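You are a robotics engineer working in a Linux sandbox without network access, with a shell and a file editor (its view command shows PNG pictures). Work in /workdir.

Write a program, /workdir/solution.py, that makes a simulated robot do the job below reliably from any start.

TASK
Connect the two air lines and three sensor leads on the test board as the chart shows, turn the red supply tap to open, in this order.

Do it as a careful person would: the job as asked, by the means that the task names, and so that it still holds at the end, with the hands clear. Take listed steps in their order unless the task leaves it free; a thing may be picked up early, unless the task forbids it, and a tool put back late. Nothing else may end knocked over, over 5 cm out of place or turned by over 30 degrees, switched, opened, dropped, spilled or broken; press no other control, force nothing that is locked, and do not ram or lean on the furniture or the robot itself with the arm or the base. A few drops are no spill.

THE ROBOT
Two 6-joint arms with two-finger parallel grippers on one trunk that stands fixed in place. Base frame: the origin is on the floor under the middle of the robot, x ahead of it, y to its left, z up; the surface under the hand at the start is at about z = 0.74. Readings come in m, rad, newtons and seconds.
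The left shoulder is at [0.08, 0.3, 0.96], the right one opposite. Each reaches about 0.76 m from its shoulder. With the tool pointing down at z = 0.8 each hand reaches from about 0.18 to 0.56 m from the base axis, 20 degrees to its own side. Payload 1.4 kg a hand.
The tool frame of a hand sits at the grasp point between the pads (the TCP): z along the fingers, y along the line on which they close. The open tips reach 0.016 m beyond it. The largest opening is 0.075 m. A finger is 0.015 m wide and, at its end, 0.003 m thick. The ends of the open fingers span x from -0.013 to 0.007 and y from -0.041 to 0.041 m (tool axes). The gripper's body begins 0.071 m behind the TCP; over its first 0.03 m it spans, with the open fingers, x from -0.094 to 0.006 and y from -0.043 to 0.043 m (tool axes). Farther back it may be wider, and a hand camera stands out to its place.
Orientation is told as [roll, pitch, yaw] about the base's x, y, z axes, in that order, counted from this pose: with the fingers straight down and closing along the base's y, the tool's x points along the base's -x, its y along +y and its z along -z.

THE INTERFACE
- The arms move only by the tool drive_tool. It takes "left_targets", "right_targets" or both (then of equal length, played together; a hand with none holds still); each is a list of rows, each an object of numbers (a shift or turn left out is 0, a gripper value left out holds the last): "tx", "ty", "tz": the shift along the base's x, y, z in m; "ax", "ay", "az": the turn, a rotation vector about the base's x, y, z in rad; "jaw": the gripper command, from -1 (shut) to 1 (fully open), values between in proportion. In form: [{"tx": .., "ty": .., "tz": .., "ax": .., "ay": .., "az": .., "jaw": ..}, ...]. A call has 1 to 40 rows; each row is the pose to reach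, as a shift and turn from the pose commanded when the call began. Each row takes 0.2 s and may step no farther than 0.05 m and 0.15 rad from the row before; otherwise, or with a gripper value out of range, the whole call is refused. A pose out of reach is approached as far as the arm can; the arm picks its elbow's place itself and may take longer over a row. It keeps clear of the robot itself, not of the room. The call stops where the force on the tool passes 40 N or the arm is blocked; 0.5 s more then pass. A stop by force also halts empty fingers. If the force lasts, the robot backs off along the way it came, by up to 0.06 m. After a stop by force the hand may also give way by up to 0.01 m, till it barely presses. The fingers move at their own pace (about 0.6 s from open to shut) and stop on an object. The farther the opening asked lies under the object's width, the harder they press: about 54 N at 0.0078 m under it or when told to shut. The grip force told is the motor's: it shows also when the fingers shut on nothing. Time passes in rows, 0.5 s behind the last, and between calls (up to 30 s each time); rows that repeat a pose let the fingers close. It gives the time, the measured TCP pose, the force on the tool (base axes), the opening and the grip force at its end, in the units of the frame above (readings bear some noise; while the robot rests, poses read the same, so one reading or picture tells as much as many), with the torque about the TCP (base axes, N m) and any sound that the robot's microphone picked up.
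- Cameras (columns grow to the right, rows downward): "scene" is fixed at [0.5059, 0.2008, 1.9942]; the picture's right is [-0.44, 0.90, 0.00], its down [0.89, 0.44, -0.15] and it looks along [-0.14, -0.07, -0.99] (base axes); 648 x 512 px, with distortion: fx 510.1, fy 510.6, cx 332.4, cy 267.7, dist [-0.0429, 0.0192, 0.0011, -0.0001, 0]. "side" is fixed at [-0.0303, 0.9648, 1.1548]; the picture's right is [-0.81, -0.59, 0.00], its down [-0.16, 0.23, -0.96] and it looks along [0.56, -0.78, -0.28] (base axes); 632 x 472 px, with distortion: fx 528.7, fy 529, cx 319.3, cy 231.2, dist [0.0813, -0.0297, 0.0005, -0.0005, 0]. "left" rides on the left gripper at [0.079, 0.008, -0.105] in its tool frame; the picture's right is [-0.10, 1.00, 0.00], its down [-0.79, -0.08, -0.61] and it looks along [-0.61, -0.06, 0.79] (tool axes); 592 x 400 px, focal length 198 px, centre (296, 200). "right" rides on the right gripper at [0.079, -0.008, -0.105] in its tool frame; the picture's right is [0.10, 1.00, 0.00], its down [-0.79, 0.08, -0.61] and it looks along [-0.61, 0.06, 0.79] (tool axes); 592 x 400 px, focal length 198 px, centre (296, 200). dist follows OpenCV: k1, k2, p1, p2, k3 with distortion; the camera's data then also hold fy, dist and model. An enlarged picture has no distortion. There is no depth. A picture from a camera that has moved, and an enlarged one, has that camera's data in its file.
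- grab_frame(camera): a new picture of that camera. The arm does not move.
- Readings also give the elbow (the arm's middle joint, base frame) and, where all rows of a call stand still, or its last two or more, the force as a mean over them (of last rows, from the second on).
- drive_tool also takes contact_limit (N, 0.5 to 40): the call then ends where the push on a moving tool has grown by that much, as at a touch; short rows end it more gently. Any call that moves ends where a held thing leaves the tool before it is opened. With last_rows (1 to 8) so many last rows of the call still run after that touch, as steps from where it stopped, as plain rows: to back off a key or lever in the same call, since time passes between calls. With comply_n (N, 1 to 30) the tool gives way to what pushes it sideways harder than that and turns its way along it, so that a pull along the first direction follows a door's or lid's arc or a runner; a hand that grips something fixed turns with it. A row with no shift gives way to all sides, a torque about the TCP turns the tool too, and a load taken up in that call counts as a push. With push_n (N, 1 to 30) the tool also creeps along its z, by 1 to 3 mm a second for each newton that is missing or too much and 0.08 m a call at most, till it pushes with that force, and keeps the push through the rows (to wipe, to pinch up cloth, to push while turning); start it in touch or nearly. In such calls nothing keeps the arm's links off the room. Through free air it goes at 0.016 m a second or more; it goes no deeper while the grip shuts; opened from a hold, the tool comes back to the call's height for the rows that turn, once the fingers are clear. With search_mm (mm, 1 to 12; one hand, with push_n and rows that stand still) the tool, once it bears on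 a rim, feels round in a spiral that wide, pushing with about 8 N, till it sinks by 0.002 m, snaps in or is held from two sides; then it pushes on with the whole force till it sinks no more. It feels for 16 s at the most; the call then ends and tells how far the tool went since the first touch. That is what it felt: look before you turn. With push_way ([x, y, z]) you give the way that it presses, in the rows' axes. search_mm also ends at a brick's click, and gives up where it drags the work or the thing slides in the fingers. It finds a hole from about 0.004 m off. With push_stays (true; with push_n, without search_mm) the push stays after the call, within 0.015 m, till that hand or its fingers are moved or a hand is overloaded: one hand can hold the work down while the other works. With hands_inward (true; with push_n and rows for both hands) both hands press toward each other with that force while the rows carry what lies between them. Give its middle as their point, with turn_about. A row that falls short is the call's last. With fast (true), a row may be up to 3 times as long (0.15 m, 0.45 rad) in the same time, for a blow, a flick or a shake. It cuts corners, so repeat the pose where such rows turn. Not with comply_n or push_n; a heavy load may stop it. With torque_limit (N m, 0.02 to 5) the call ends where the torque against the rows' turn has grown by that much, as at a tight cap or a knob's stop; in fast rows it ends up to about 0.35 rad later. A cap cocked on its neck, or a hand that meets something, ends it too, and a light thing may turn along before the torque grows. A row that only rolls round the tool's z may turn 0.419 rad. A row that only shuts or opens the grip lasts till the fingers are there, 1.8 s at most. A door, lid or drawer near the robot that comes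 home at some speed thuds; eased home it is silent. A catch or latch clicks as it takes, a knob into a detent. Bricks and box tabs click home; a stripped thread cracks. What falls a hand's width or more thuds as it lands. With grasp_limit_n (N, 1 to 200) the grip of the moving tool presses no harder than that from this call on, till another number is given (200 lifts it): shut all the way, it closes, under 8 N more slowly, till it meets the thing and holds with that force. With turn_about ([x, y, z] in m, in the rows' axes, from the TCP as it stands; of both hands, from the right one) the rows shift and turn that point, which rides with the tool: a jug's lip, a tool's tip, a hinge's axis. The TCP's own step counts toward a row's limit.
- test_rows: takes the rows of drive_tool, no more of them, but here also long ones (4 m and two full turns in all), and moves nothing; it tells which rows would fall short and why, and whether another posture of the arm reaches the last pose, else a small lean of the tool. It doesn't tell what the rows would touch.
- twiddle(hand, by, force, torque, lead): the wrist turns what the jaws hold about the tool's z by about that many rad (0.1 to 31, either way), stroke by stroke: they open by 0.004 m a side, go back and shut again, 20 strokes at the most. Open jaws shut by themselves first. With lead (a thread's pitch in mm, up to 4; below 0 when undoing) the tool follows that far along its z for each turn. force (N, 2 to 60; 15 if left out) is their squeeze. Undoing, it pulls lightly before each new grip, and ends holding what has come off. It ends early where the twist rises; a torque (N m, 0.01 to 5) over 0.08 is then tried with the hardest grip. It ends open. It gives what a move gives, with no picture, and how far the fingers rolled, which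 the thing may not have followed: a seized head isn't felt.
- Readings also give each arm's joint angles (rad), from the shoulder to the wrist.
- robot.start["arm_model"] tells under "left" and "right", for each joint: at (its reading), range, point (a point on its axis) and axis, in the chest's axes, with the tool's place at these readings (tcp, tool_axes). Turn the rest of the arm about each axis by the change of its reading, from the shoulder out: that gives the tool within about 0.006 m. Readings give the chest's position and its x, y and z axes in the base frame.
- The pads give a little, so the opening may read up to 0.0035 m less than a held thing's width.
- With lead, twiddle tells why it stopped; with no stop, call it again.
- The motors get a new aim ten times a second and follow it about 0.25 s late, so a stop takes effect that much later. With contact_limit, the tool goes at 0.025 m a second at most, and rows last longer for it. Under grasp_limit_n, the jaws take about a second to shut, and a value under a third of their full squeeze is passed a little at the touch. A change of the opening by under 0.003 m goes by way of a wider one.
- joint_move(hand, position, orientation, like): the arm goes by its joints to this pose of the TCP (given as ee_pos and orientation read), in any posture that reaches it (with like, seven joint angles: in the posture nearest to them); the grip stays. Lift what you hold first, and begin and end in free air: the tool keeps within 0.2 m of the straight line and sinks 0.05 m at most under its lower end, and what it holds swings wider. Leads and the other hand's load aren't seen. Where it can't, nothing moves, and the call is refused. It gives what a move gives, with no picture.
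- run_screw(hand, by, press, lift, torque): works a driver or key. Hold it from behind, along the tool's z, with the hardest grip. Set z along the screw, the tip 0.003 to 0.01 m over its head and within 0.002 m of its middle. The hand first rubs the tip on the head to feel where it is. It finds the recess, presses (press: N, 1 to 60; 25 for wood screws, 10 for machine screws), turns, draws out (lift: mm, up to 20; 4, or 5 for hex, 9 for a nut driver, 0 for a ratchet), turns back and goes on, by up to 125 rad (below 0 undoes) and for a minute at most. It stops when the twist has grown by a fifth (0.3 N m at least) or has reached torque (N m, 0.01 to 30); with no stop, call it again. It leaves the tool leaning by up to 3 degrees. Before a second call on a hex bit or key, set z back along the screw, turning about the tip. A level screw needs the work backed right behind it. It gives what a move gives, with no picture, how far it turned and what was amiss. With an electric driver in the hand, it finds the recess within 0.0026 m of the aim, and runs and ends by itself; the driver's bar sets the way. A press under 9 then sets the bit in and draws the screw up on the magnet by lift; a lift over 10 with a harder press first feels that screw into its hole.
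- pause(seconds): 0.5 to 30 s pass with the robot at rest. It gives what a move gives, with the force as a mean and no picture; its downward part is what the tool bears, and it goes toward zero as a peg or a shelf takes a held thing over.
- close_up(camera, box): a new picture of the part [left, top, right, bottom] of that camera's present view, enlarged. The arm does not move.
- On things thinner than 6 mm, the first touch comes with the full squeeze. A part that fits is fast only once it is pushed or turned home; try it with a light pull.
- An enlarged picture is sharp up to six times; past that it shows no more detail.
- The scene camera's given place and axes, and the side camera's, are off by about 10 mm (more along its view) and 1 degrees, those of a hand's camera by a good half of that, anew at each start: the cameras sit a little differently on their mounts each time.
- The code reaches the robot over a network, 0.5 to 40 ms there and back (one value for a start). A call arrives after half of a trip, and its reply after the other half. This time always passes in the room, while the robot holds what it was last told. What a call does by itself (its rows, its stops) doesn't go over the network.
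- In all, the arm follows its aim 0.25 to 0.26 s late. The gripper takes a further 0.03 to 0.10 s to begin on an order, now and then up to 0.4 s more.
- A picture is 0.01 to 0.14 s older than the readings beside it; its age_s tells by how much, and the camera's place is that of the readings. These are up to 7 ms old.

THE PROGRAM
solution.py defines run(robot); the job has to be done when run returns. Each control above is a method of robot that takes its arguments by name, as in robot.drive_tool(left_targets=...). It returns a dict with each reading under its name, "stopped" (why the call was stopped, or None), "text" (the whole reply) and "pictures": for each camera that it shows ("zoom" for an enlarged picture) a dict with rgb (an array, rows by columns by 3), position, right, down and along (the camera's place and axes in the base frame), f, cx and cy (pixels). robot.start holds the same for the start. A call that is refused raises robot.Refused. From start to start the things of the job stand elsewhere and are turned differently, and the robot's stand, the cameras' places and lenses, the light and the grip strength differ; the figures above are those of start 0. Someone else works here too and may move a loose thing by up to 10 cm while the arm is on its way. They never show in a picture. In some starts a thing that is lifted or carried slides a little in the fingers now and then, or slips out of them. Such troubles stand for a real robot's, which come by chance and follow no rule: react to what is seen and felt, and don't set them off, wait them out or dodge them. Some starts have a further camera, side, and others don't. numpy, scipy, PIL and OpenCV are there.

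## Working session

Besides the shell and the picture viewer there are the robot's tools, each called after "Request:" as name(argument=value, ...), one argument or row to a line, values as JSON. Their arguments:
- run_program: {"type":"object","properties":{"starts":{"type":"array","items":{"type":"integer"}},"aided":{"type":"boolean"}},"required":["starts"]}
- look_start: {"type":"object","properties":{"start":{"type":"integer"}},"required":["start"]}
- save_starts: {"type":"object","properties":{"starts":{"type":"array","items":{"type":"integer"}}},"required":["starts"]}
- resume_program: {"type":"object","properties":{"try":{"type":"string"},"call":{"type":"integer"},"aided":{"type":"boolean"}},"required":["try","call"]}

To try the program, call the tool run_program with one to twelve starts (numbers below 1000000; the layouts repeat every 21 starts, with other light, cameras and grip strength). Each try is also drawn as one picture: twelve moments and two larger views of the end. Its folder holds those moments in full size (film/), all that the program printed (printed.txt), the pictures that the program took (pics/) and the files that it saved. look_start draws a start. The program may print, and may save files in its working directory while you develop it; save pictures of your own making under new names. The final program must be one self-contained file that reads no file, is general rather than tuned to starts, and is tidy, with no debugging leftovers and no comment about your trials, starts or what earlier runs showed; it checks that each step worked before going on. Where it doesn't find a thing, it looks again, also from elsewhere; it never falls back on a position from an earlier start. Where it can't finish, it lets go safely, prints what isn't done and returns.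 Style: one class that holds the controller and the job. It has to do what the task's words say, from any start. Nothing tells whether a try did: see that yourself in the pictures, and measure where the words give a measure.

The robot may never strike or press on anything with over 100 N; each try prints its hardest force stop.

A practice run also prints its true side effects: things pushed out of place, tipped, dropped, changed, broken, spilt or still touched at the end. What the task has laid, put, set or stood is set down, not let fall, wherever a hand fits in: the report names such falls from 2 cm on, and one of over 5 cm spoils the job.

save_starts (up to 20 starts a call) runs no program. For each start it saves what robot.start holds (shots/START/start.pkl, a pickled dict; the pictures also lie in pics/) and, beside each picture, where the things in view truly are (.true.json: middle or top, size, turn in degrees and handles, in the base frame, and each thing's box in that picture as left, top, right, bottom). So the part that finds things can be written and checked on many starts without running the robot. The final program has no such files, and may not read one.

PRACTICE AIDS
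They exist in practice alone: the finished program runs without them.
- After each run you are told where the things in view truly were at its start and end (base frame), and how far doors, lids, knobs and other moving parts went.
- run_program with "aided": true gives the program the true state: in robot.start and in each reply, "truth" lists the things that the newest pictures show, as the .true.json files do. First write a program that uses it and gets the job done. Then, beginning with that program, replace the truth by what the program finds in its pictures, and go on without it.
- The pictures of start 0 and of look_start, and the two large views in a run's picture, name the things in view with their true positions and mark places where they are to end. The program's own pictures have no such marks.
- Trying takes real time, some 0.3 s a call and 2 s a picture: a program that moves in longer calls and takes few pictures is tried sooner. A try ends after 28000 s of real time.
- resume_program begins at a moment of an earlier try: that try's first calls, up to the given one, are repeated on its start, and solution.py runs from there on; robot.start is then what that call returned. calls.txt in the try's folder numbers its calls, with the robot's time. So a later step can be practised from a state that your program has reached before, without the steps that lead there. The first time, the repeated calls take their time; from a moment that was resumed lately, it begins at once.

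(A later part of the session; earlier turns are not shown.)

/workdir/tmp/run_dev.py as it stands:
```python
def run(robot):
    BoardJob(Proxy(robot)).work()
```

```bash
cd /workdir && ls && cat build.sh && wc -l src/*.py tmp/dbg.py tmp/run_dev.py && cat src/a_head.py src/b_vis.py
```

```text
__pycache__
build.sh
pics
runs
shots
solution.py
src
start0
tmp
#!/bin/bash
# build.sh final | build.sh dev [extra.py]
cd /workdir
if [ "$1" = final ]; then cat src/[a-z]_*.py | grep -v '#dbg$' > solution.py
else cat src/[a-z]_*.py tmp/dbg.py ${2:-tmp/run_dev.py} > solution.py; fi
python3 -m py_compile solution.py && wc -l solution.py
  116 src/a_head.py
  379 src/b_vis.py
  107 src/c_kin.py
  184 src/d_ctl.py
  219 src/e_job.py
   47 tmp/dbg.py
    2 tmp/run_dev.py
 1054 total
"""Plugs the air lines and sensor leads into the test board, then opens the supply tap.

Everything is measured with the hand cameras. A model of the board and a model of a plug are
fitted to the edges in the pictures, so that each move is made relative to what the hand sees.
Lengths are in metres and angles in radians.
"""
from types import SimpleNamespace

import cv2
import numpy as np
from scipy import ndimage
from scipy.spatial.transform import Rotation

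MM = 0.001
DEG = np.pi / 180
X, Y, Z = np.eye(3)
TOOL_DOWN = np.diag([-1.0, 1.0, -1.0])
JOINTS = [0, 1, 3, 4, 5, 6]
TABLE_Z = 0.74
CLEAR_Z = 0.87

# The chart: for each lead, the hand on its side and its two sockets, the outer one first.
CHART = {
    "blue": ("left", "OPEN", "A"),
    "red": ("left", "SHUT", "B"),
    "yellow": ("right", "JAW", "X1"),
    "green": ("right", "CAP", "X2"),
    "grey": ("right", "END", "X3"),
}

# The board's frame: origin on its front face, midway between the valve's sockets; x into the
# face, y to the left, z up. A block is (right side, left side, colour, sockets).
BLOCKS = [
    (60 * MM, 160 * MM, "steel", {"SHUT": 135.9 * MM, "OPEN": 84.0 * MM}),
    (-50 * MM, 50 * MM, "blue", {"A": 26.0 * MM, "B": -26.0 * MM}),
    (-215 * MM, -66 * MM, "black", {"X1": -89.3 * MM, "X2": -140.6 * MM, "X3": -192.0 * MM}),
    (-277 * MM, -235 * MM, "orange", {"CAP": -256.2 * MM}),
    (-333 * MM, -291 * MM, "orange", {"JAW": -312.5 * MM}),
    (-390 * MM, -348 * MM, "orange", {"END": -368.8 * MM}),
]
SOCKETS = {name: y for block in BLOCKS for name, y in block[3].items()}
SOCKET_HEIGHT = 43 * MM
BLOCK_TOP, BLOCK_FOOT, BLOCK_SETBACK = 35.6 * MM, -29.4 * MM, 1.4 * MM
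RING_RADII = (9.95 * MM, 6.7 * MM)
HOLE_RADIUS = {"steel": 3.4 * MM, "blue": 3.4 * MM, "orange": 4.8 * MM}
# What the hand must keep out of: the plate, the blocks, the sensor heads, the tap and the rod end.
BOARD_BOXES = np.array([[[-10, -418, -45], [72, 186, -29]], [[0, -391, -45], [60, 161, 36]], [[12, -382, 0], [48, -243, 62]],
                        [[20, -26, 0], [72, 26, 62]], [[15, 160, -14], [45, 180, 14]]]) * MM
FACE_RGB = {"steel": (140, 143, 150), "blue": (40, 75, 140), "black": (35, 35, 35), "orange": (200, 65, 20)}
RING_RGB, PLATE_RGB, HOLE_RGB = (175, 172, 160), (135, 135, 142), (45, 45, 45)

# A plug's frame: origin at the rear of its barrel, with distances counted toward the nose.
PLUG_RADIUS = 7.5 * MM
AIR_PLUG = SimpleNamespace(barrel=22 * MM, collar=34 * MM, tip=50 * MM, boot=(3.9 * MM, 5 * MM))
SENSOR_PLUG = SimpleNamespace(barrel=23 * MM, collar=35 * MM, tip=45 * MM, boot=(3.6 * MM, 4.8 * MM))
BOOT_LENGTH = 10 * MM

# Colour lies in the plane of log blue/red and log green/magenta, with the table as white.
# Each class has a hue, a half-width of that hue and a least saturation.
HUES = {"blue": (-5 * DEG, 22 * DEG, 0.42), "red": (213 * DEG, 16 * DEG, 0.4), "yellow": (150 * DEG, 18 * DEG, 0.3),
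        "green": (80 * DEG, 28 * DEG, 0.2), "brass": (158 * DEG, 14 * DEG, 0.3), "orange": (183 * DEG, 13 * DEG, 0.7)}
# The mix of red, green and blue in which each colour stands out from anything neutral.
OPPONENT = {"blue": (-1, 0, 1), "red": (1, -1, 0), "yellow": (0.3, 0.7, -1), "green": (-0.5, 1, -0.5),
            "grey": (-5, 0, 5), "brass": (0.3, 0.7, -1)}

# One finger in the tool frame: x, thickness and z at its corners, as a lower and an upper hull.
FINGER = (np.array([[7, 3, 16], [-6, 3, 16], [7, 7, -5], [-26, 7, -5], [7, 19, -26], [-45, 15, -26]]) * MM,
          np.array([[7, 19, -26], [-45, 15, -26], [7, 33, -50], [-94, 22, -52], [7, 33, -70], [-94, 25, -70]]) * MM)
FINGER_TIP = np.array([7, 0, 16]) * MM
FULL_OPENING = 75 * MM
PICK_OPENING = 32 * MM

# How far each joint's aim must lead it before friction lets it move, and its stiffness in N m.
SLACK = np.array([0.008, 0.019, 0.013, 0.020, 0.014, 0.015])
STRAIGHT_ELBOW = 0.3
STIFFNESS = np.array([80.0, 80.0, 80.0, 11.0, 10.0, 10.0])
JOINT_MARGIN = 0.06


def unit(v):
    return v / np.maximum(np.linalg.norm(v, axis=-1, keepdims=True), 1e-12)


def turn(vector):
    """Rotation matrix of a rotation vector."""
    return cv2.Rodrigues(np.asarray(vector, float))[0]


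def turn_vector(matrix):
    return Rotation.from_matrix(matrix).as_rotvec()


def attitude(pitch, yaw=0.0, roll=0.0):
    """Tool axes with the fingers pitched forward, rolled about the heading, and the heading yawed."""
    return turn(yaw * Z) @ turn(roll * X) @ turn(-pitch * Y) @ TOOL_DOWN


def heading(angle):
    return np.array([np.cos(angle), np.sin(angle), 0.0])


def wrap(angle):
    return (angle + np.pi) % (2 * np.pi) - np.pi


def plug_shape(colour):
    return AIR_PLUG if CHART[colour][0] == "left" else SENSOR_PLUG



def length(v):
    return float(np.linalg.norm(v))


def bearing(v):
    return np.arctan2(v[1], v[0])

# ---------------------------------------------------------------------------------- pictures

def make_view(picture, shift=0.0, white=None):
    """A picture with its camera, balanced so that the table is neutral."""
    rgb = picture["rgb"].astype(np.float32)
    if white is None:
        pixels = rgb[::4, ::4].reshape(-1, 3)
        top, low = pixels.max(1), pixels.min(1)
        pale = pixels[(top > 90) & (top < 250) & (low > 0.72 * top)]
        white = np.median(pale / pale.mean(1, keepdims=True), 0) if len(pale) > 200 else np.ones(3)
    axes = Rotation.from_matrix(np.array([picture["right"], picture["down"], picture["along"]])).as_matrix()
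    rgb = np.minimum(rgb / np.float32(white), np.float32(255 / max(white)))
    return SimpleNamespace(rgb=rgb, white=white, axes=axes, eye=np.array(picture["position"]) + shift,
                           f=picture["f"], centre=np.array([picture["cx"], picture["cy"]]) - 0.5,
                           hidden=np.zeros(rgb.shape[:2], np.uint8), masks={})


def project(view, points):
    local = (points - view.eye) @ view.axes.T
    return view.f * local[..., :2] / np.maximum(local[..., 2:], 5 * MM) + view.centre


def depth_of(view, points):
    return (points - view.eye) @ view.axes[2]


def ray(view, pixels):
    """Direction through a pixel, scaled to a depth of one."""
    flat = (np.asarray(pixels, float) - view.centre) / view.f
    return np.concatenate([flat, np.ones_like(flat[..., :1])], -1) @ view.axes


def on_level(view, pixels, z):
    rays = ray(view, pixels)
    return view.eye + rays * (z - view.eye[2]) / np.minimum(rays[..., 2:], -1e-3)


def sample(image, pixels):
    grid = pixels.reshape(len(pixels), -1, 2).astype(np.float32)
    values = cv2.remap(image, grid, None, cv2.INTER_LINEAR, borderMode=cv2.BORDER_REPLICATE)
    return values.reshape(pixels.shape[:-1] + image.shape[2:])


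def in_sight(view, pixels, margin=3):
    height, width = view.hidden.shape
    inside = np.all((pixels > margin) & (pixels < np.array([width, height]) - 1 - margin), axis=-1)
    return inside & (sample(view.hidden, pixels) == 0)


def fill_hull(view, mask, points):
    hull = cv2.convexHull(np.clip(project(view, points), -5000, 5000).astype(np.int32))
    cv2.fillConvexPoly(mask, hull, 255)


def finger_hulls(width):
    """Corner sets of both fingers in the tool frame at this opening."""
    return [(np.vstack([part, part * [1, 0, 1]]) + width / 2 * Y) * [1, side, 1] for side in (1, -1) for part in FINGER]


def hide_hand(view, position, axes, width):
    """Marks the pixels that the hand itself covers."""
    body = np.array([[x, y, z] for x in (-94, 10) for y in (-62, 62) for z in (-56, -110)]) * MM
    for hull in finger_hulls(width) + [body]:
        fill_hull(view, view.hidden, position + hull @ axes.T)
    size = 2 * int(view.f / 150) + 1
    view.hidden = cv2.dilate(view.hidden, np.ones((size, size), np.uint8))


def hide_plug(view, colour, rear, axis):
    """Marks the pixels that a plug covers."""
    shape = plug_shape(colour)
    side = unit(np.cross(Z, axis))
    ring = np.array([np.cos(a) * side + np.sin(a) * np.cross(axis, side) for a in np.arange(12) * 30 * DEG])
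    for first, last, radius in ((0, shape.collar, 9 * MM), (shape.collar, shape.tip, 5 * MM), (-50 * MM, 0, 6 * MM)):
        fill_hull(view, view.hidden, np.vstack([rear + s * axis + radius * ring for s in (first, last)]))


def colour_mask(view, colour):
    """How surely each pixel has this colour, from 0 to 1."""
    if colour not in view.masks:
        smooth = cv2.GaussianBlur(view.rgb, (0, 0), 1.0 if colour == "grey" else 0.6)
        red, green, blue = np.moveaxis(np.log(smooth + 8), -1, 0)
        cool, leafy = blue - red, green - (red + blue) / 2
        bright = smooth.max(-1)
        if colour == "grey":
            neutral = np.where((np.abs(cool) < 0.14) & (np.abs(leafy) < 0.08) & (bright > 70), cool, 0)
            step = max(int(view.f / 50), 1)
            ground = ndimage.percentile_filter(neutral[::step, ::step], 35, 15)
            cool = cool - cv2.resize(ground, cool.shape[::-1])
            mask = np.clip((cool - 0.025) / 0.03, 0, 1) * (cool < 0.3) * (np.abs(leafy) < 0.09) * (bright > 50)
        else:
            hue, spread, least = HUES[colour]
            aside = np.abs(wrap(np.arctan2(leafy, cool) - hue))
            mask = (np.clip((np.hypot(cool, leafy) / least - 0.8) / 0.4, 0, 1)
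                    * np.clip((spread - aside) / (3 * DEG) + 0.5, 0, 1) * (bright > 35))
        view.masks[colour] = mask.astype(np.float32) * (view.hidden == 0)
    return view.masks[colour]


def image_edges(view, edges):
    """Pixels of model edges (points, tangents, points on their strong side, colour mixes) and their normals."""
    points, tangents, inner, _ = edges
    pixels = project(view, points)
    along = unit(project(view, points + tangents * 0.1 * MM) - pixels)
    normals = np.stack([-along[:, 1], along[:, 0]], 1)
    normals *= np.sign(np.sum(normals * (project(view, inner) - pixels), 1, keepdims=True) + 1e-9)
    return pixels, normals


def find_edges(view, pixels, normals, mixes, reach):
    """Distance along each normal to the steepest rise of that edge's colour mix, and how steep it is."""
    steps = np.arange(-reach - 3, reach + 3.01, 0.5)
    across = np.stack([-normals[:, 1], normals[:, 0]], 1)
    grid = (pixels[:, None, None] + normals[:, None, None] * steps[:, None, None]
            + across[:, None, None] * np.array([-1.2, 0, 1.2])[:, None])
    profile = np.einsum("nstc,nc->ns", sample(view.rgb, grid), mixes) / 3
    slope = ndimage.gaussian_filter1d(profile, 1.8, axis=1, order=1)[:, 5:-5] * 2
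    steps = steps[5:-5]
    best = np.argmax((slope * np.exp(-0.5 * (steps / (1.2 * reach)) ** 2))[:, 1:-1], 1) + 1
    before, peak, after = (slope[np.arange(len(best)), best + k] for k in (-1, 0, 1))
    fine = np.clip(0.25 * (before - after) / np.minimum(before - 2 * peak + after, -1e-6), -0.5, 0.5)
    return steps[best] + fine, peak * (peak >= np.maximum(before, after))


def fit_edges(view, model, spread, reaches, start=None):
    """Parameters, with a prior of zero and this spread, at which the model's edges lie on the picture's."""
    params = np.zeros(len(spread)) if start is None else np.array(start, float)
    for reach in reaches:
        edges = model(params)
        pixels, normals = image_edges(view, edges)
        seen = in_sight(view, pixels)
        offsets, steep = find_edges(view, pixels, normals, edges[3], reach)
        weights = seen * np.clip((steep - 1.5) / 6, 0, 1)
        slopes = np.stack([np.sum((project(view, model(params + 1e-5 * step)[0]) - pixels) * normals, 1) / 1e-5
                           for step in np.eye(len(spread))], 1)
        scale = max(0.25 * reach, 0.5)
        change = np.zeros(len(spread))
        for _ in range(6):
            robust = weights / (1 + ((offsets - slopes @ change) / scale) ** 2) ** 2 / (2 * scale) ** 2
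            normal = slopes.T @ (slopes * robust[:, None]) + np.diag(spread ** -2.0)
            change = np.linalg.solve(normal, slopes.T @ (robust * offsets) - params / spread ** 2)
        params = params + change
    left = offsets - slopes @ change
    good = (weights > 0.25) & (np.abs(left) < 1.2)
    return SimpleNamespace(params=params, count=int(good.sum()), share=good.sum() / max(seen.sum(), 1),
                           covariance=np.linalg.inv(normal), left=left, good=good)


# ------------------------------------------------------------------------------------- board

def board_edges():
    """Points on the rings, holes and block outlines of the board's face."""
    rows = []
    for right, left, colour, sockets in BLOCKS:
        face = np.array(FACE_RGB[colour], float)
        circles = [(RING_RADII[0], -1, unit(RING_RGB - face)), (RING_RADII[1], 1, unit(RING_RGB - face))]
        if colour in HOLE_RADIUS:
            circles.append((HOLE_RADIUS[colour], 1, unit(face - HOLE_RGB)))
        for y in sockets.values():
            for radius, outward, mix in circles:
                for angle in np.arange(0.1, 2 * np.pi, np.pi / 8):
                    spoke = np.array([0, np.cos(angle), np.sin(angle)])
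                    rows.append((y * Y + radius * spoke, np.cross(X, spoke), outward * spoke, mix))
        for y in np.arange(right + 5 * MM, left - 4 * MM, 5 * MM):
            rows.append((np.array([BLOCK_SETBACK, y, BLOCK_TOP]), Y, Z, unit(np.ones(3))))
            if colour != "steel":
                rows.append((np.array([BLOCK_SETBACK, y, BLOCK_FOOT]), Y, Z, unit(face - PLATE_RGB)))
    points, tangents, rising, mixes = (np.array(column) for column in zip(*rows))
    return points, tangents, points + rising * 0.5 * MM, mixes


def placed(edges, origin, axes):
    return origin + edges[0] @ axes.T, edges[1] @ axes.T, origin + edges[2] @ axes.T, edges[3]


def best_shift(view, edges, reach, step):
    """The shift in the picture, within reach pixels, that lays the most model edges on matching slopes."""
    pixels, normals = image_edges(view, edges)
    key = ("slopes", step)
    if key not in view.masks:
        small = cv2.GaussianBlur(view.rgb, (0, 0), 0.6 * step)[::step, ::step]
        slopes = np.dstack([np.gradient(small, axis=1), np.gradient(small, axis=0)])
        view.masks[key] = slopes * (view.hidden[::step, ::step, None] == 0)
    size = int(reach / step) + 1
    padded = np.pad(view.masks[key], ((size, size), (size, size), (0, 0)))
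    height, width = view.masks[key].shape[:2]
    votes = np.zeros((2 * size + 1,) * 2, np.float32)
    for (column, row), normal, mix in zip(np.round(pixels / step).astype(int), normals, edges[3]):
        if 0 <= column < width and 0 <= row < height:
            patch = padded[row:row + 2 * size + 1, column:column + 2 * size + 1]
            votes += np.tanh(patch @ np.outer(normal, mix).ravel().astype(np.float32) / 12)
    row, column = np.unravel_index(np.argmax(votes), votes.shape)
    return votes[row, column], (np.array([column, row]) - size) * step


def solid_patches(view, colour, level):
    """Middles of the broad patches of a colour, taken to lie at this height, the largest first."""
    solid = cv2.morphologyEx((colour_mask(view, colour) > 0.5).astype(np.uint8), cv2.MORPH_CLOSE, np.ones((3, 3), np.uint8))
    solid = cv2.morphologyEx(solid, cv2.MORPH_OPEN, np.ones((11, 11), np.uint8))
    _, _, stats, middles = cv2.connectedComponentsWithStats(solid)
    points = [on_level(view, middles[k], level) for k in 1 + np.argsort(-stats[1:, cv2.CC_STAT_AREA])]
    return [point for point in points if length(point - view.eye) < 0.7]


def guess_board(view):
    """Rough poses of the board from its blue valve, turned toward the orange sensors or square on."""
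    level = TABLE_Z + SOCKET_HEIGHT
    guesses = []
    for valve in solid_patches(view, "blue", level + 20 * MM)[:2]:
        sensors = [point for point in solid_patches(view, "orange", level + 20 * MM) if 0.2 < length(point - valve) < 0.45]
        yaws = [bearing(valve - sensors[0]) - np.pi / 2] if sensors else []
        for yaw in sorted(yaws + [0.0], key=lambda a: abs(a) < 8 * DEG and a != 0):
            guesses.append((np.r_[valve[:2], level] - 14 * MM * heading(yaw), turn(yaw * Z)))
    return guesses


def fit_board(view, origin, axes, near, doubt):
    """Pose of the board, from a guess that is good to about doubt at the board's point near."""
    edges = board_edges()
    pivot = origin + axes @ near
    depth = depth_of(view, pivot)
    per_mm = view.f / depth * MM

    def pose(params):
        turned = turn(params[3:]) @ axes
        return pivot + params[:3] - turned @ near, turned

    def model(params):
        return placed(edges, *pose(params))

    start = np.zeros(6)
    if doubt > 2 * MM:
        trials = [np.r_[(pivot - view.eye) * farther, 0, 0, 0] for farther in (-doubt / depth / 2, 0, doubt / depth / 2)]
        if doubt > 8 * MM:
            trials = [np.r_[t[:3], roll * view.axes[2] + yaw * view.axes[1]] for t in trials
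                      for roll in (-3 * DEG, 0, 3 * DEG) for yaw in (-3 * DEG, 0, 3 * DEG)]
        found = [best_shift(view, model(t), doubt / MM * per_mm, max(1, round(per_mm))) for t in trials]
        best = int(np.argmax([votes for votes, _ in found]))
        start = trials[best]
        start[:3] += found[best][1] * depth_of(view, pivot + start[:3]) / view.f @ view.axes[:2]
    spread = np.array([20 * MM] * 3 + [4 * DEG] * 3)
    reaches = [max(2.0, mm * per_mm) for mm in (3, 2.5, 2, 1.5, 1, 0.7, 0.7)]
    fit = fit_edges(view, model, spread, reaches, start)
    fit.origin, fit.axes = pose(fit.params)
    return fit


# ------------------------------------------------------------------------------------- plugs

def plug_edges(view, colour, rear, axis, behind):
    """Outline of a plug's coloured boot and barrel; behind tells from which end it is seen."""
    shape = plug_shape(colour)
    offset = view.eye - rear
    up = unit(offset - axis * (offset @ axis))
    side = np.cross(axis, up)
    rows = []
    for sign in (1, -1):
        flanks = [(s, PLUG_RADIUS) for s in np.linspace(2 * MM, shape.barrel - 2 * MM, 9)]
        flanks += [(-BOOT_LENGTH * (1 - k), np.interp(k, (0, 1), shape.boot)) for k in (0.1, 0.25, 0.4)]
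        for s, radius in flanks:
            graze = sign * np.arccos(min(radius / (offset @ up), 1))
            rows.append((s, radius, graze, 0, 0, -1))
        rows += [(shape.barrel - 0.3 * MM, PLUG_RADIUS - 0.2 * MM, sign * a * DEG, 1, -1, 0) for a in (6, 18, 30, 42, 54, 66)]
        corners = (103, 112, 121, 130) if behind else (77, 68, 59, 50)
        rows += [(0.3 * MM, PLUG_RADIUS - 0.25 * MM, sign * a * DEG, 1, 1, -1) for a in corners]
    s, radius, angle, rim, forward, outward = (np.array(column)[:, None] for column in zip(*rows))
    spokes = np.cos(angle) * up + np.sin(angle) * side
    points = rear + s * axis + radius * spokes
    tangents = np.where(rim > 0, np.cross(axis, spokes), axis)
    inner = points + (forward * axis + outward * spokes) * 0.5 * MM
    mix = unit(np.array(OPPONENT[colour], float)) * (5 if colour == "grey" else 1)
    return points, tangents, inner, np.tile(mix, (len(rows), 1))


def seen_from_behind(view, rear, axis):
    return (rear - view.eye) @ axis > 0


def plug_score(view, colour, rear, axis):
    """How well the picture bears out a plug here, from 0 to 1."""
    shape = plug_shape(colour)
    edges = plug_edges(view, colour, rear, axis, seen_from_behind(view, rear, axis))
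    pixels, normals = image_edges(view, edges)
    step = normals * max(1.3, 1.4 * MM * view.f / depth_of(view, rear))
    seen = in_sight(view, pixels - step, 1)
    mask = colour_mask(view, colour)
    agree = sample(mask, pixels + step) * (1 - sample(mask, pixels - step))
    up = unit(np.cross(np.cross(axis, view.eye - rear), axis))
    spine = np.array([rear + s * axis + r * up for s, r in
                      ((-8 * MM, 0), (-16 * MM, 0), (shape.barrel + 5 * MM, PLUG_RADIUS), (shape.barrel + 9 * MM, PLUG_RADIUS))])
    tail, collar = sample(mask, project(view, spine)).reshape(2, 2).mean(1)
    if shape is AIR_PLUG:
        collar = 1 - sample(colour_mask(view, "brass"), project(view, spine[2:])).mean()
    return agree[seen].sum() / max(seen.sum(), 0.6 * len(seen)) * (0.6 + 0.2 * tail + 0.2 * (1 - collar))


def fit_plug(view, colour, rear, axis, spread, start=None):
    """Refines a plug's pose; spread is along the line of sight, sideways and upward of it, then of yaw and pitch."""
    sight = unit(rear + 11 * MM * axis - view.eye)
    shifts = np.array([sight, unit(np.cross(view.axes[1], sight)), unit(np.cross(sight, np.cross(sight, view.axes[1])))])
    side = unit(np.cross(Z, axis))
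    tilts = np.array([side, np.cross(axis, side)])
    behind = seen_from_behind(view, rear, axis)

    def pose(params):
        turned = unit(axis + params[3:] @ tilts)
        return rear + 11 * MM * (axis - turned) + params[:3] @ shifts, turned

    per_mm = view.f / depth_of(view, rear) * MM
    reaches = [max(2.0, mm * per_mm) for mm in np.geomspace(3, 0.6, 7)]
    fit = fit_edges(view, lambda params: plug_edges(view, colour, *pose(params), behind), np.array(spread), reaches, start)
    fit.rear, fit.axis = pose(fit.params)
    fit.score = plug_score(view, colour, fit.rear, fit.axis)
    fit.colour = colour
    return fit


def plug_spots(view, colour, level=TABLE_Z + PLUG_RADIUS):
    """Places at this height where the colour is about as thick as a plug, the likeliest first."""
    solid = (colour_mask(view, colour) > 0.5).astype(np.uint8)
    solid = cv2.morphologyEx(solid, cv2.MORPH_CLOSE, np.ones((3, 3), np.uint8))
    thickness = cv2.GaussianBlur(cv2.distanceTransform(solid, cv2.DIST_L2, 5), (0, 0), 1.0)
    rows, columns = np.nonzero((thickness > 2) & (thickness >= cv2.dilate(thickness, np.ones((7, 7), np.uint8))))
    middles = on_level(view, np.stack([columns, rows], 1), level)
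    radii = thickness[rows, columns] * depth_of(view, middles) / view.f
    spots = []
    for k in np.argsort(np.abs(radii - PLUG_RADIUS)):
        if (4.2 * MM < radii[k] < 13 * MM and length(middles[k] - view.eye) < 0.55 and len(spots) < 15
                and all(length(middles[k] - other[0]) > 6 * MM for other in spots)):
            guesses = [(middles[k] - back * heading(a), heading(a)) for a in np.arange(24) * 15 * DEG for back in (7 * MM, 11 * MM, 15 * MM)]
            scores = [plug_score(view, colour, *guess) for guess in guesses]
            spots.append((middles[k], max(scores), guesses[np.argmax(scores)]))
    return [guess for _, score, guess in sorted(spots, key=lambda spot: -spot[1]) if score > 0.25]


def fit_held(view, colour, rear, axis):
    """Pose of the plug between the fingers, which may have slid or tilted."""
    spread = (0.4 * MM, 1 * MM, 4 * MM, 1.5 * DEG, 8 * DEG)
    fits = [fit_plug(view, colour, rear, axis, spread, (0, 0, slide, 0, 0)) for slide in (0, -3 * MM, 3 * MM)]
    return max(fits, key=lambda fit: fit.count)


def find_plugs(view, colour, level=TABLE_Z + PLUG_RADIUS):
    """All plugs of this colour that lie at about this height, the clearest first."""
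    plugs = [fit_plug(view, colour, *guess, (15 * MM, 15 * MM, 15 * MM, 15 * DEG, 3 * DEG))
             for guess in plug_spots(view, colour, level)]
    kept = []
    for plug in sorted(plugs, key=lambda p: -p.score):
        middle = project(view, plug.rear + 11 * MM * plug.axis)
        apart = 11 * MM * view.f / depth_of(view, plug.rear)
        if plug.score > 0.5 and all(np.linalg.norm(middle - project(view, p.rear + 11 * MM * p.axis)) > apart for p in kept):
            kept.append(plug)
    return kept


def find_fingertips(view, expected):
    """Pixels of the dark fingertips, each the highest point of its finger near where it is expected."""
    per_mm = view.f / 135
    bright = cv2.GaussianBlur(view.rgb, (0, 0), 0.7).max(-1)
    tips = []
    for column, row in np.round(expected).astype(int):
        wide, high = int(18 * per_mm), int(16 * per_mm)
        left, top = max(column - wide, 0), max(row - high, 0)
        window = bright[top:row + high + int(8 * per_mm), left:column + wide]
        dark, pale = np.percentile(window, 3), np.median(window[:high])
        if pale < 1.6 * dark + 10:
            return None
        labels, _ = ndimage.label(window < dark + 0.45 * (pale - dark))
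        finger = labels == np.argmax(np.bincount(labels[-1], minlength=2)[1:]) + 1
        rows, columns = np.nonzero(finger)
        if len(rows) == 0:
            return None
        end = rows <= rows.min() + 1.2 * per_mm
        if rows.min() == 0 or np.ptp(columns[end]) > 5 * per_mm:
            return None
        tips.append([left + columns[end].mean(), top + rows.min() - 0.5])
    return np.array(tips)
```

```bash
cd /workdir && cat src/c_kin.py src/d_ctl.py
```

```text
# -------------------------------------------------------------------------------------- arms

def make_arm(start, name):
    """An arm's chain in the base frame, with what is learnt about it while it works."""
    model = start["arm_model"][name]
    chest, chest_axes = np.array(start["chest position"]), np.array(start["chest axes"]).T
    return SimpleNamespace(
        name=name, side=1 if name == "left" else -1, at=np.array(model["at"])[JOINTS],
        limits=np.array(model["range"])[JOINTS].T + [[JOINT_MARGIN], [-JOINT_MARGIN]],
        spindles=unit(np.array(model["axis"])[JOINTS]) @ chest_axes.T,
        points=chest + np.array(model["point"])[JOINTS] @ chest_axes.T, tcp=chest + chest_axes @ model["tcp"],
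        tool=chest_axes @ Rotation.from_matrix(np.array(model["tool_axes"]).T).as_matrix(),
        aim=None, friction=np.stack([np.zeros(6), SLACK], 1), friction_doubt=np.tile(np.eye(2) * 0.004 ** 2, (6, 1, 1)),
        camera=None, camera_shift=np.zeros(3), white=None, board=None)


def forward(arm, joints):
    """Position and axes of the tool at these joint angles, and the Jacobian."""
    rotation, shift = np.eye(3), np.zeros(3)
    spindles, points = np.empty((2, 6, 3))
    for k, angle in enumerate(joints - arm.at):
        spindles[k], points[k] = rotation @ arm.spindles[k], rotation @ arm.points[k] + shift
        rotation = rotation @ turn(arm.spindles[k] * angle)
        shift = points[k] - rotation @ arm.points[k]
    position = rotation @ arm.tcp + shift
    return position, rotation @ arm.tool, np.vstack([np.cross(spindles, position - points).T, spindles.T])


def solve(arm, position, axes, joints):
    """Joint angles near the given ones for a pose of the tool, and by how much they miss it."""
    for _ in range(25):
        reached, reached_axes, jacobian = forward(arm, joints)
        error = np.r_[position - reached, turn_vector(axes @ reached_axes.T)]
        if np.abs(error).max() < 1e-5:
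            break
        step = np.linalg.solve(jacobian.T @ jacobian + 1e-5 * np.eye(6), jacobian.T @ error)
        joints = np.clip(joints + step * min(1, 0.4 / np.abs(step).max()), *arm.limits)
    return joints, length(error[:3]) + 0.2 * length(error[3:])


def spare_reach(arm, position, axes):
    """The least angle that any joint has left at this pose; negative where it is out of reach."""
    seed = np.array([-bearing(position - arm.points[0]), 0.7, 1.7, 0.4, 1.57, 0.0])
    joints, miss = solve(arm, position, axes, seed)
    if miss > 0.5 * MM:
        return -miss
    return min(np.min(joints - arm.limits[0]), np.min(arm.limits[1] - joints), joints[2] - STRAIGHT_ELBOW)


def learn_friction(arm, joints, direction, travel):
    """Kalman update of each joint's offset and slack from where it came to rest."""
    arm.friction_doubt += np.diag([0.006, 0.002]) ** 2 * min(travel, 0.5)
    noise = 0.0015 + 0.008 * min(travel, 0.4)
    for k in np.nonzero(direction)[0]:
        row, doubt = np.array([1, direction[k]]), arm.friction_doubt[k]
        gain = doubt @ row / (row @ doubt @ row + noise ** 2)
        surprise = arm.aim[k] - joints[k] - row @ arm.friction[k]
        bound = 3 * np.sqrt(row @ doubt @ row)
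        arm.friction[k] += gain * np.clip(surprise, -bound, bound)
        arm.friction_doubt[k] -= np.outer(gain, row @ doubt)
    arm.friction[:, 1] = np.clip(arm.friction[:, 1], 0.3 * SLACK, 3 * SLACK)


def grip_pose(plug, pitch, roll):
    """The tool's pose for gripping a lying plug, with the fingertips just off the table."""
    yaw = bearing(plug.axis)
    axes = attitude(pitch, yaw, roll)
    corner = plug.rear + 4 * MM * plug.axis - 6 * MM * (turn(roll * heading(yaw)) @ Z)
    return corner - axes @ FINGER_TIP, axes


def hand_points(opening):
    """Points spread over the fingers, the gripper's body and the camera, in the tool frame."""
    body = np.array([[x, y, z] for x in (-94, -44, 6) for y in (-50, 0, 50) for z in (-71, -100)]) * MM
    camera = np.array([[x, y, z] for x in (66, 104) for y in (-26, 26) for z in (-130, -92)]) * MM
    return np.vstack([(hull[:, None] + hull[None]).reshape(-1, 3) / 2 for hull in finger_hulls(opening)] + [body, camera])


def board_clearance(board, points):
    """The least distance of these points from the board; negative inside it."""
    local = ((points - board[0]) @ board[1])[:, None]
    outside = np.maximum(BOARD_BOXES[:, 0] - local, local - BOARD_BOXES[:, 1])
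    return np.min(np.linalg.norm(np.maximum(outside, 0), axis=-1) + np.minimum(outside.max(-1), 0))


def plan_grip(arm, plug):
    """The best way to grip a plug, as (cost, pitch, roll), or None if there is none."""
    options = []
    hand = hand_points(PICK_OPENING)
    for pitch in np.array([28, 24, 32, 36, 40, 14, 0, -14]) * DEG:
        for roll in np.array([0, 8, -8, 16, -16]) * DEG:
            cost = abs(pitch - 28 * DEG) / DEG + abs(roll) / DEG * 0.6 + 30 * (not fit_to_insert(pitch))
            if options and cost > min(options)[0]:
                continue
            position, axes = grip_pose(plug, pitch, roll)
            spare = min(spare_reach(arm, position + lift * Z, axes) for lift in (0, 45 * MM))
            clear = board_clearance(arm.board, position + hand @ axes.T)
            if spare > 0.02 and clear > -3 * MM:
                options.append((cost + max(8 * MM - clear, 0) / MM * 4 + max(0.15 - spare, 0) * 60, pitch, roll))
    return min(options, default=None)


def fit_to_insert(pitch):
    """Whether a plug gripped at this pitch can go home without the hand meeting the board."""
    return 22 * DEG < pitch < 42 * DEG


class Setback(Exception):
    """A step did not work; the job may try it again."""


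class BoardJob:
    """Moves the arms, looks through the hand cameras and does the job."""

    def __init__(self, robot):
        self.robot = robot
        self.now = robot.start
        self.sounds = ""
        self.arms = {name: make_arm(robot.start, name) for name in ("left", "right")}
        for arm in self.arms.values():
            arm.aim = self.joints(arm)
            position, axes = self.pose(arm)
            view = make_view(robot.start["pictures"][arm.name])
            arm.camera = SimpleNamespace(eye=axes.T @ (view.eye - position), axes=view.axes @ axes, f=view.f, centre=view.centre + 0.5)

    # ------------------------------------------------------------------------------- moving

    def pose(self, arm):
        axes = Rotation.from_euler("xyz", self.now[f"{arm.name}_orientation"]).as_matrix() @ TOOL_DOWN
        return np.array(self.now[f"{arm.name}_ee_pos"]), axes

    def joints(self, arm):
        return solve(arm, *self.pose(arm), np.array(self.now[f"{arm.name}_joint angles"])[JOINTS])[0]

    def width(self, arm):
        return self.now[f"{arm.name}_width"]

    def force(self, arm):
        return np.array(self.now.get(f"{arm.name}_mean force", self.now[f"{arm.name}_wrist_force"]))

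    def drive(self, arm, aims, opening=None, **options):
        """Plays joint aims as rows of the tool; tells whether they all ran."""
        steps, last = [], arm.aim
        for aim in aims:
            (before, before_axes, _), (after, after_axes, _) = forward(arm, last), forward(arm, aim)
            count = int(max(length(after - before) / 0.04, length(turn_vector(after_axes @ before_axes.T)) / 0.13)) + 1
            steps += [last + (aim - last) * (k + 1) / count for k in range(count)]
            last = aim
        for first in range(0, len(steps), 40):
            origin, origin_axes, _ = forward(arm, arm.aim)
            rows = []
            for aim in steps[first:first + 40]:
                position, axes, _ = forward(arm, aim)
                numbers = np.r_[position - origin, turn_vector(axes @ origin_axes.T)].tolist()
                rows.append(dict(zip(("tx", "ty", "tz", "ax", "ay", "az"), numbers)))
                if opening is not None:
                    rows[-1]["jaw"] = 2 * opening / FULL_OPENING - 1
            self.now = self.robot.drive_tool(**{f"{arm.name}_targets": rows}, **options)
            self.sounds += str(self.now.get("heard", ""))
            arm.aim = aim
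            if self.now["stopped"]:
                arm.aim = self.joints(arm)
                arm.friction[:, 0] = 0
                return False
        return True

    def move(self, arm, *poses, opening=None, pace=25 * MM, free=True):
        """Takes the tool through these poses, leading each joint by its friction."""
        position, axes = self.pose(arm)
        joints = start = self.joints(arm)
        offset, slack = arm.friction.T
        lead = np.clip(arm.aim - offset - joints, -slack, slack)
        aims, run_up = [], np.zeros(6)
        for leg, (goal, goal_axes) in enumerate(poses, 1):
            swing = turn_vector(goal_axes @ axes.T)
            count = int(max(length(goal - position), length(swing) / 3.5) / pace) + 1
            shares = np.arange(1, count + 1) / count
            if leg == len(poses) and length(goal - position) > 4 * MM:
                shares = np.r_[shares[:-1], 1 - 0.4 / count, 1 - 0.12 / count, 1]
            for share in shares:
                after = solve(arm, position + share * (goal - position), turn(share * swing) @ axes, joints)[0]
                step, joints = after - joints, after
                lead = np.clip(lead + 25 * step, -slack, slack)
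                run_up = np.where(run_up * step > 0, run_up, 0) + step
                aims.append(joints + offset + lead)
            position, axes = goal, goal_axes
        done = self.drive(arm, aims + aims[-1:], opening)
        if done and free:
            reached = self.joints(arm)
            dbg('  lag', np.round((arm.aim - reached) * 1000), 'exp', np.round((offset + lead) * 1000), 'miss', (self.pose(arm)[0] - position) / MM) if DBG.verbose or np.abs(reached - joints).max() > 0.02 else 0  #dbg
            if np.abs(reached - joints).max() > 0.025:
                self.forget_aim(arm, lead)
            else:
                driven = (np.abs(run_up) > 0.002) & (np.abs(lead) > 0.99 * slack)
                learn_friction(arm, reached, np.sign(lead) * driven, length(joints - start))
        return done

    def forget_aim(self, arm, lead):
        """Takes the aim afresh from where the arm stands, when the robot has not kept to the one sent."""
        arm.aim = self.joints(arm) + arm.friction[:, 0] + lead
        arm.friction_doubt[:, 0, 0] += 0.006 ** 2

    def settle(self, arm, position, axes, tolerance=1.5 * MM, tries=3, **options):
        """Moves to a pose and corrects what friction leaves over."""
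        for _ in range(tries):
            self.move(arm, (position, axes), **options)
            reached, reached_axes = self.pose(arm)
            if length(reached - position) < tolerance and length(turn_vector(axes @ reached_axes.T)) < 1.2 * DEG:
                break

    def travel(self, arm, position, axes, opening=None):
        """Moves an empty hand to a pose by way of a height that clears the board."""
        here, here_axes = self.pose(arm)
        poses = [(position, axes)]
        if length((position - here)[:2]) > 40 * MM or length(turn_vector(axes @ here_axes.T)) > 25 * DEG:
            poses = [(np.r_[here[:2], max(here[2], CLEAR_Z)], here_axes), (np.r_[position[:2], max(position[2], CLEAR_Z)], axes)] + poses
        return self.move(arm, *poses, opening=opening, pace=35 * MM)

    def set_fingers(self, arm, opening):
        self.drive(arm, [arm.aim] * 4, opening)

    # ------------------------------------------------------------------------------ looking

    def look(self, arm, point=None, zoom=1.0):
        """A picture from the hand's camera, enlarged round a point."""
        position, axes = self.pose(arm)
        if point is None:
            picture = self.robot.grab_frame(camera=arm.name)["pictures"][arm.name]
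        else:
            local = arm.camera.axes @ (axes.T @ (point - position) - arm.camera.eye - arm.camera_shift)
            half = arm.camera.centre / zoom
            middle = np.clip(arm.camera.centre + arm.camera.f * local[:2] / max(local[2], 20 * MM),
                             half, 2 * arm.camera.centre - half)
            box = np.round(np.r_[middle - half, middle + half]).astype(int).tolist()
            picture = self.robot.close_up(camera=arm.name, box=box)["pictures"]["zoom"]
        view = make_view(picture, axes @ arm.camera_shift, arm.white)
        hide_hand(view, position, axes, self.width(arm))
        return view

    def sight_fingers(self, arm):
        """How far the camera sits off its given place, judged by where it sees the fingertips."""
        position, axes = self.pose(arm)
        tips = position + (FINGER_TIP + np.outer((-1, 1), Y) * (self.width(arm) / 2 + 1.8 * MM)) @ axes.T
        view = self.look(arm, tips.mean(0), 3.0)
        seen = find_fingertips(view, project(view, tips))
        if seen is None:
            return None
        rays = unit(ray(view, seen))
        across = np.eye(3) - rays[:, :, None] * rays[:, None, :]
        eye = np.linalg.solve(across.sum(0), np.einsum("nij,nj->i", across, tips))
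        return axes.T @ (eye - view.eye), view.white

    def calibrate(self, arm):
        """Sets up a hand's camera over bare table; two openings must give the same result."""
        for x, y in ((0.33, 0.14), (0.3, 0.06), (0.3, 0.24), (0.36, 0.34)):
            self.travel(arm, np.array([x, arm.side * y, 0.85]), attitude(-10 * DEG), FULL_OPENING)
            found = [self.sight_fingers(arm)]
            self.set_fingers(arm, 50 * MM)
            found.append(self.sight_fingers(arm))
            dbg('calibrate', arm.name, [f and f[0] / MM for f in found])  #dbg
            if all(found) and length(found[0][0] - found[1][0]) < 3.5 * MM:
                arm.camera_shift, arm.white = 0.7 * found[0][0] + 0.3 * found[1][0], found[0][1]
                return
        raise Setback(f"the {arm.name} camera does not see its fingertips")

    def see_board(self, arm, view, near, doubt):
        """Updates where this arm has the board; tells whether the picture bore it out."""
        fit = fit_board(view, *arm.board, near, doubt)
        good = fit.count >= 40 and fit.share > 0.5
        dbg('board', fit.count, fit.share, fit.params[:3] / MM, turn_vector(fit.axes) / DEG, view=view, edges=placed(board_edges(), fit.origin, fit.axes), good=fit.good)  #dbg
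        if good:
            arm.board = fit.origin, fit.axes
        return good

    def find_board(self, arm):
        """Finds the board by its blue valve and orange sensors, then fits its face."""
        for x, y in ((0.42, 0.14), (0.38, 0.05), (0.4, 0.25), (0.45, -0.02)):
            self.travel(arm, np.array([x, y - 0.2 * (arm.side < 0), 0.9]), attitude(15 * DEG), 0.0)
            view = self.look(arm)
            for guess in guess_board(view):
                arm.board = guess
                near = Y * np.clip((view.eye - guess[0]) @ guess[1][:, 1], -0.25, 0.05)
                if self.see_board(arm, self.look(arm, guess[0] + guess[1] @ near, 2.0), near, 30 * MM):
                    return
        raise Setback("the test board was not found")

    def socket(self, arm, name):
        origin, axes = arm.board
        return origin + axes[:, 1] * SOCKETS[name]
```

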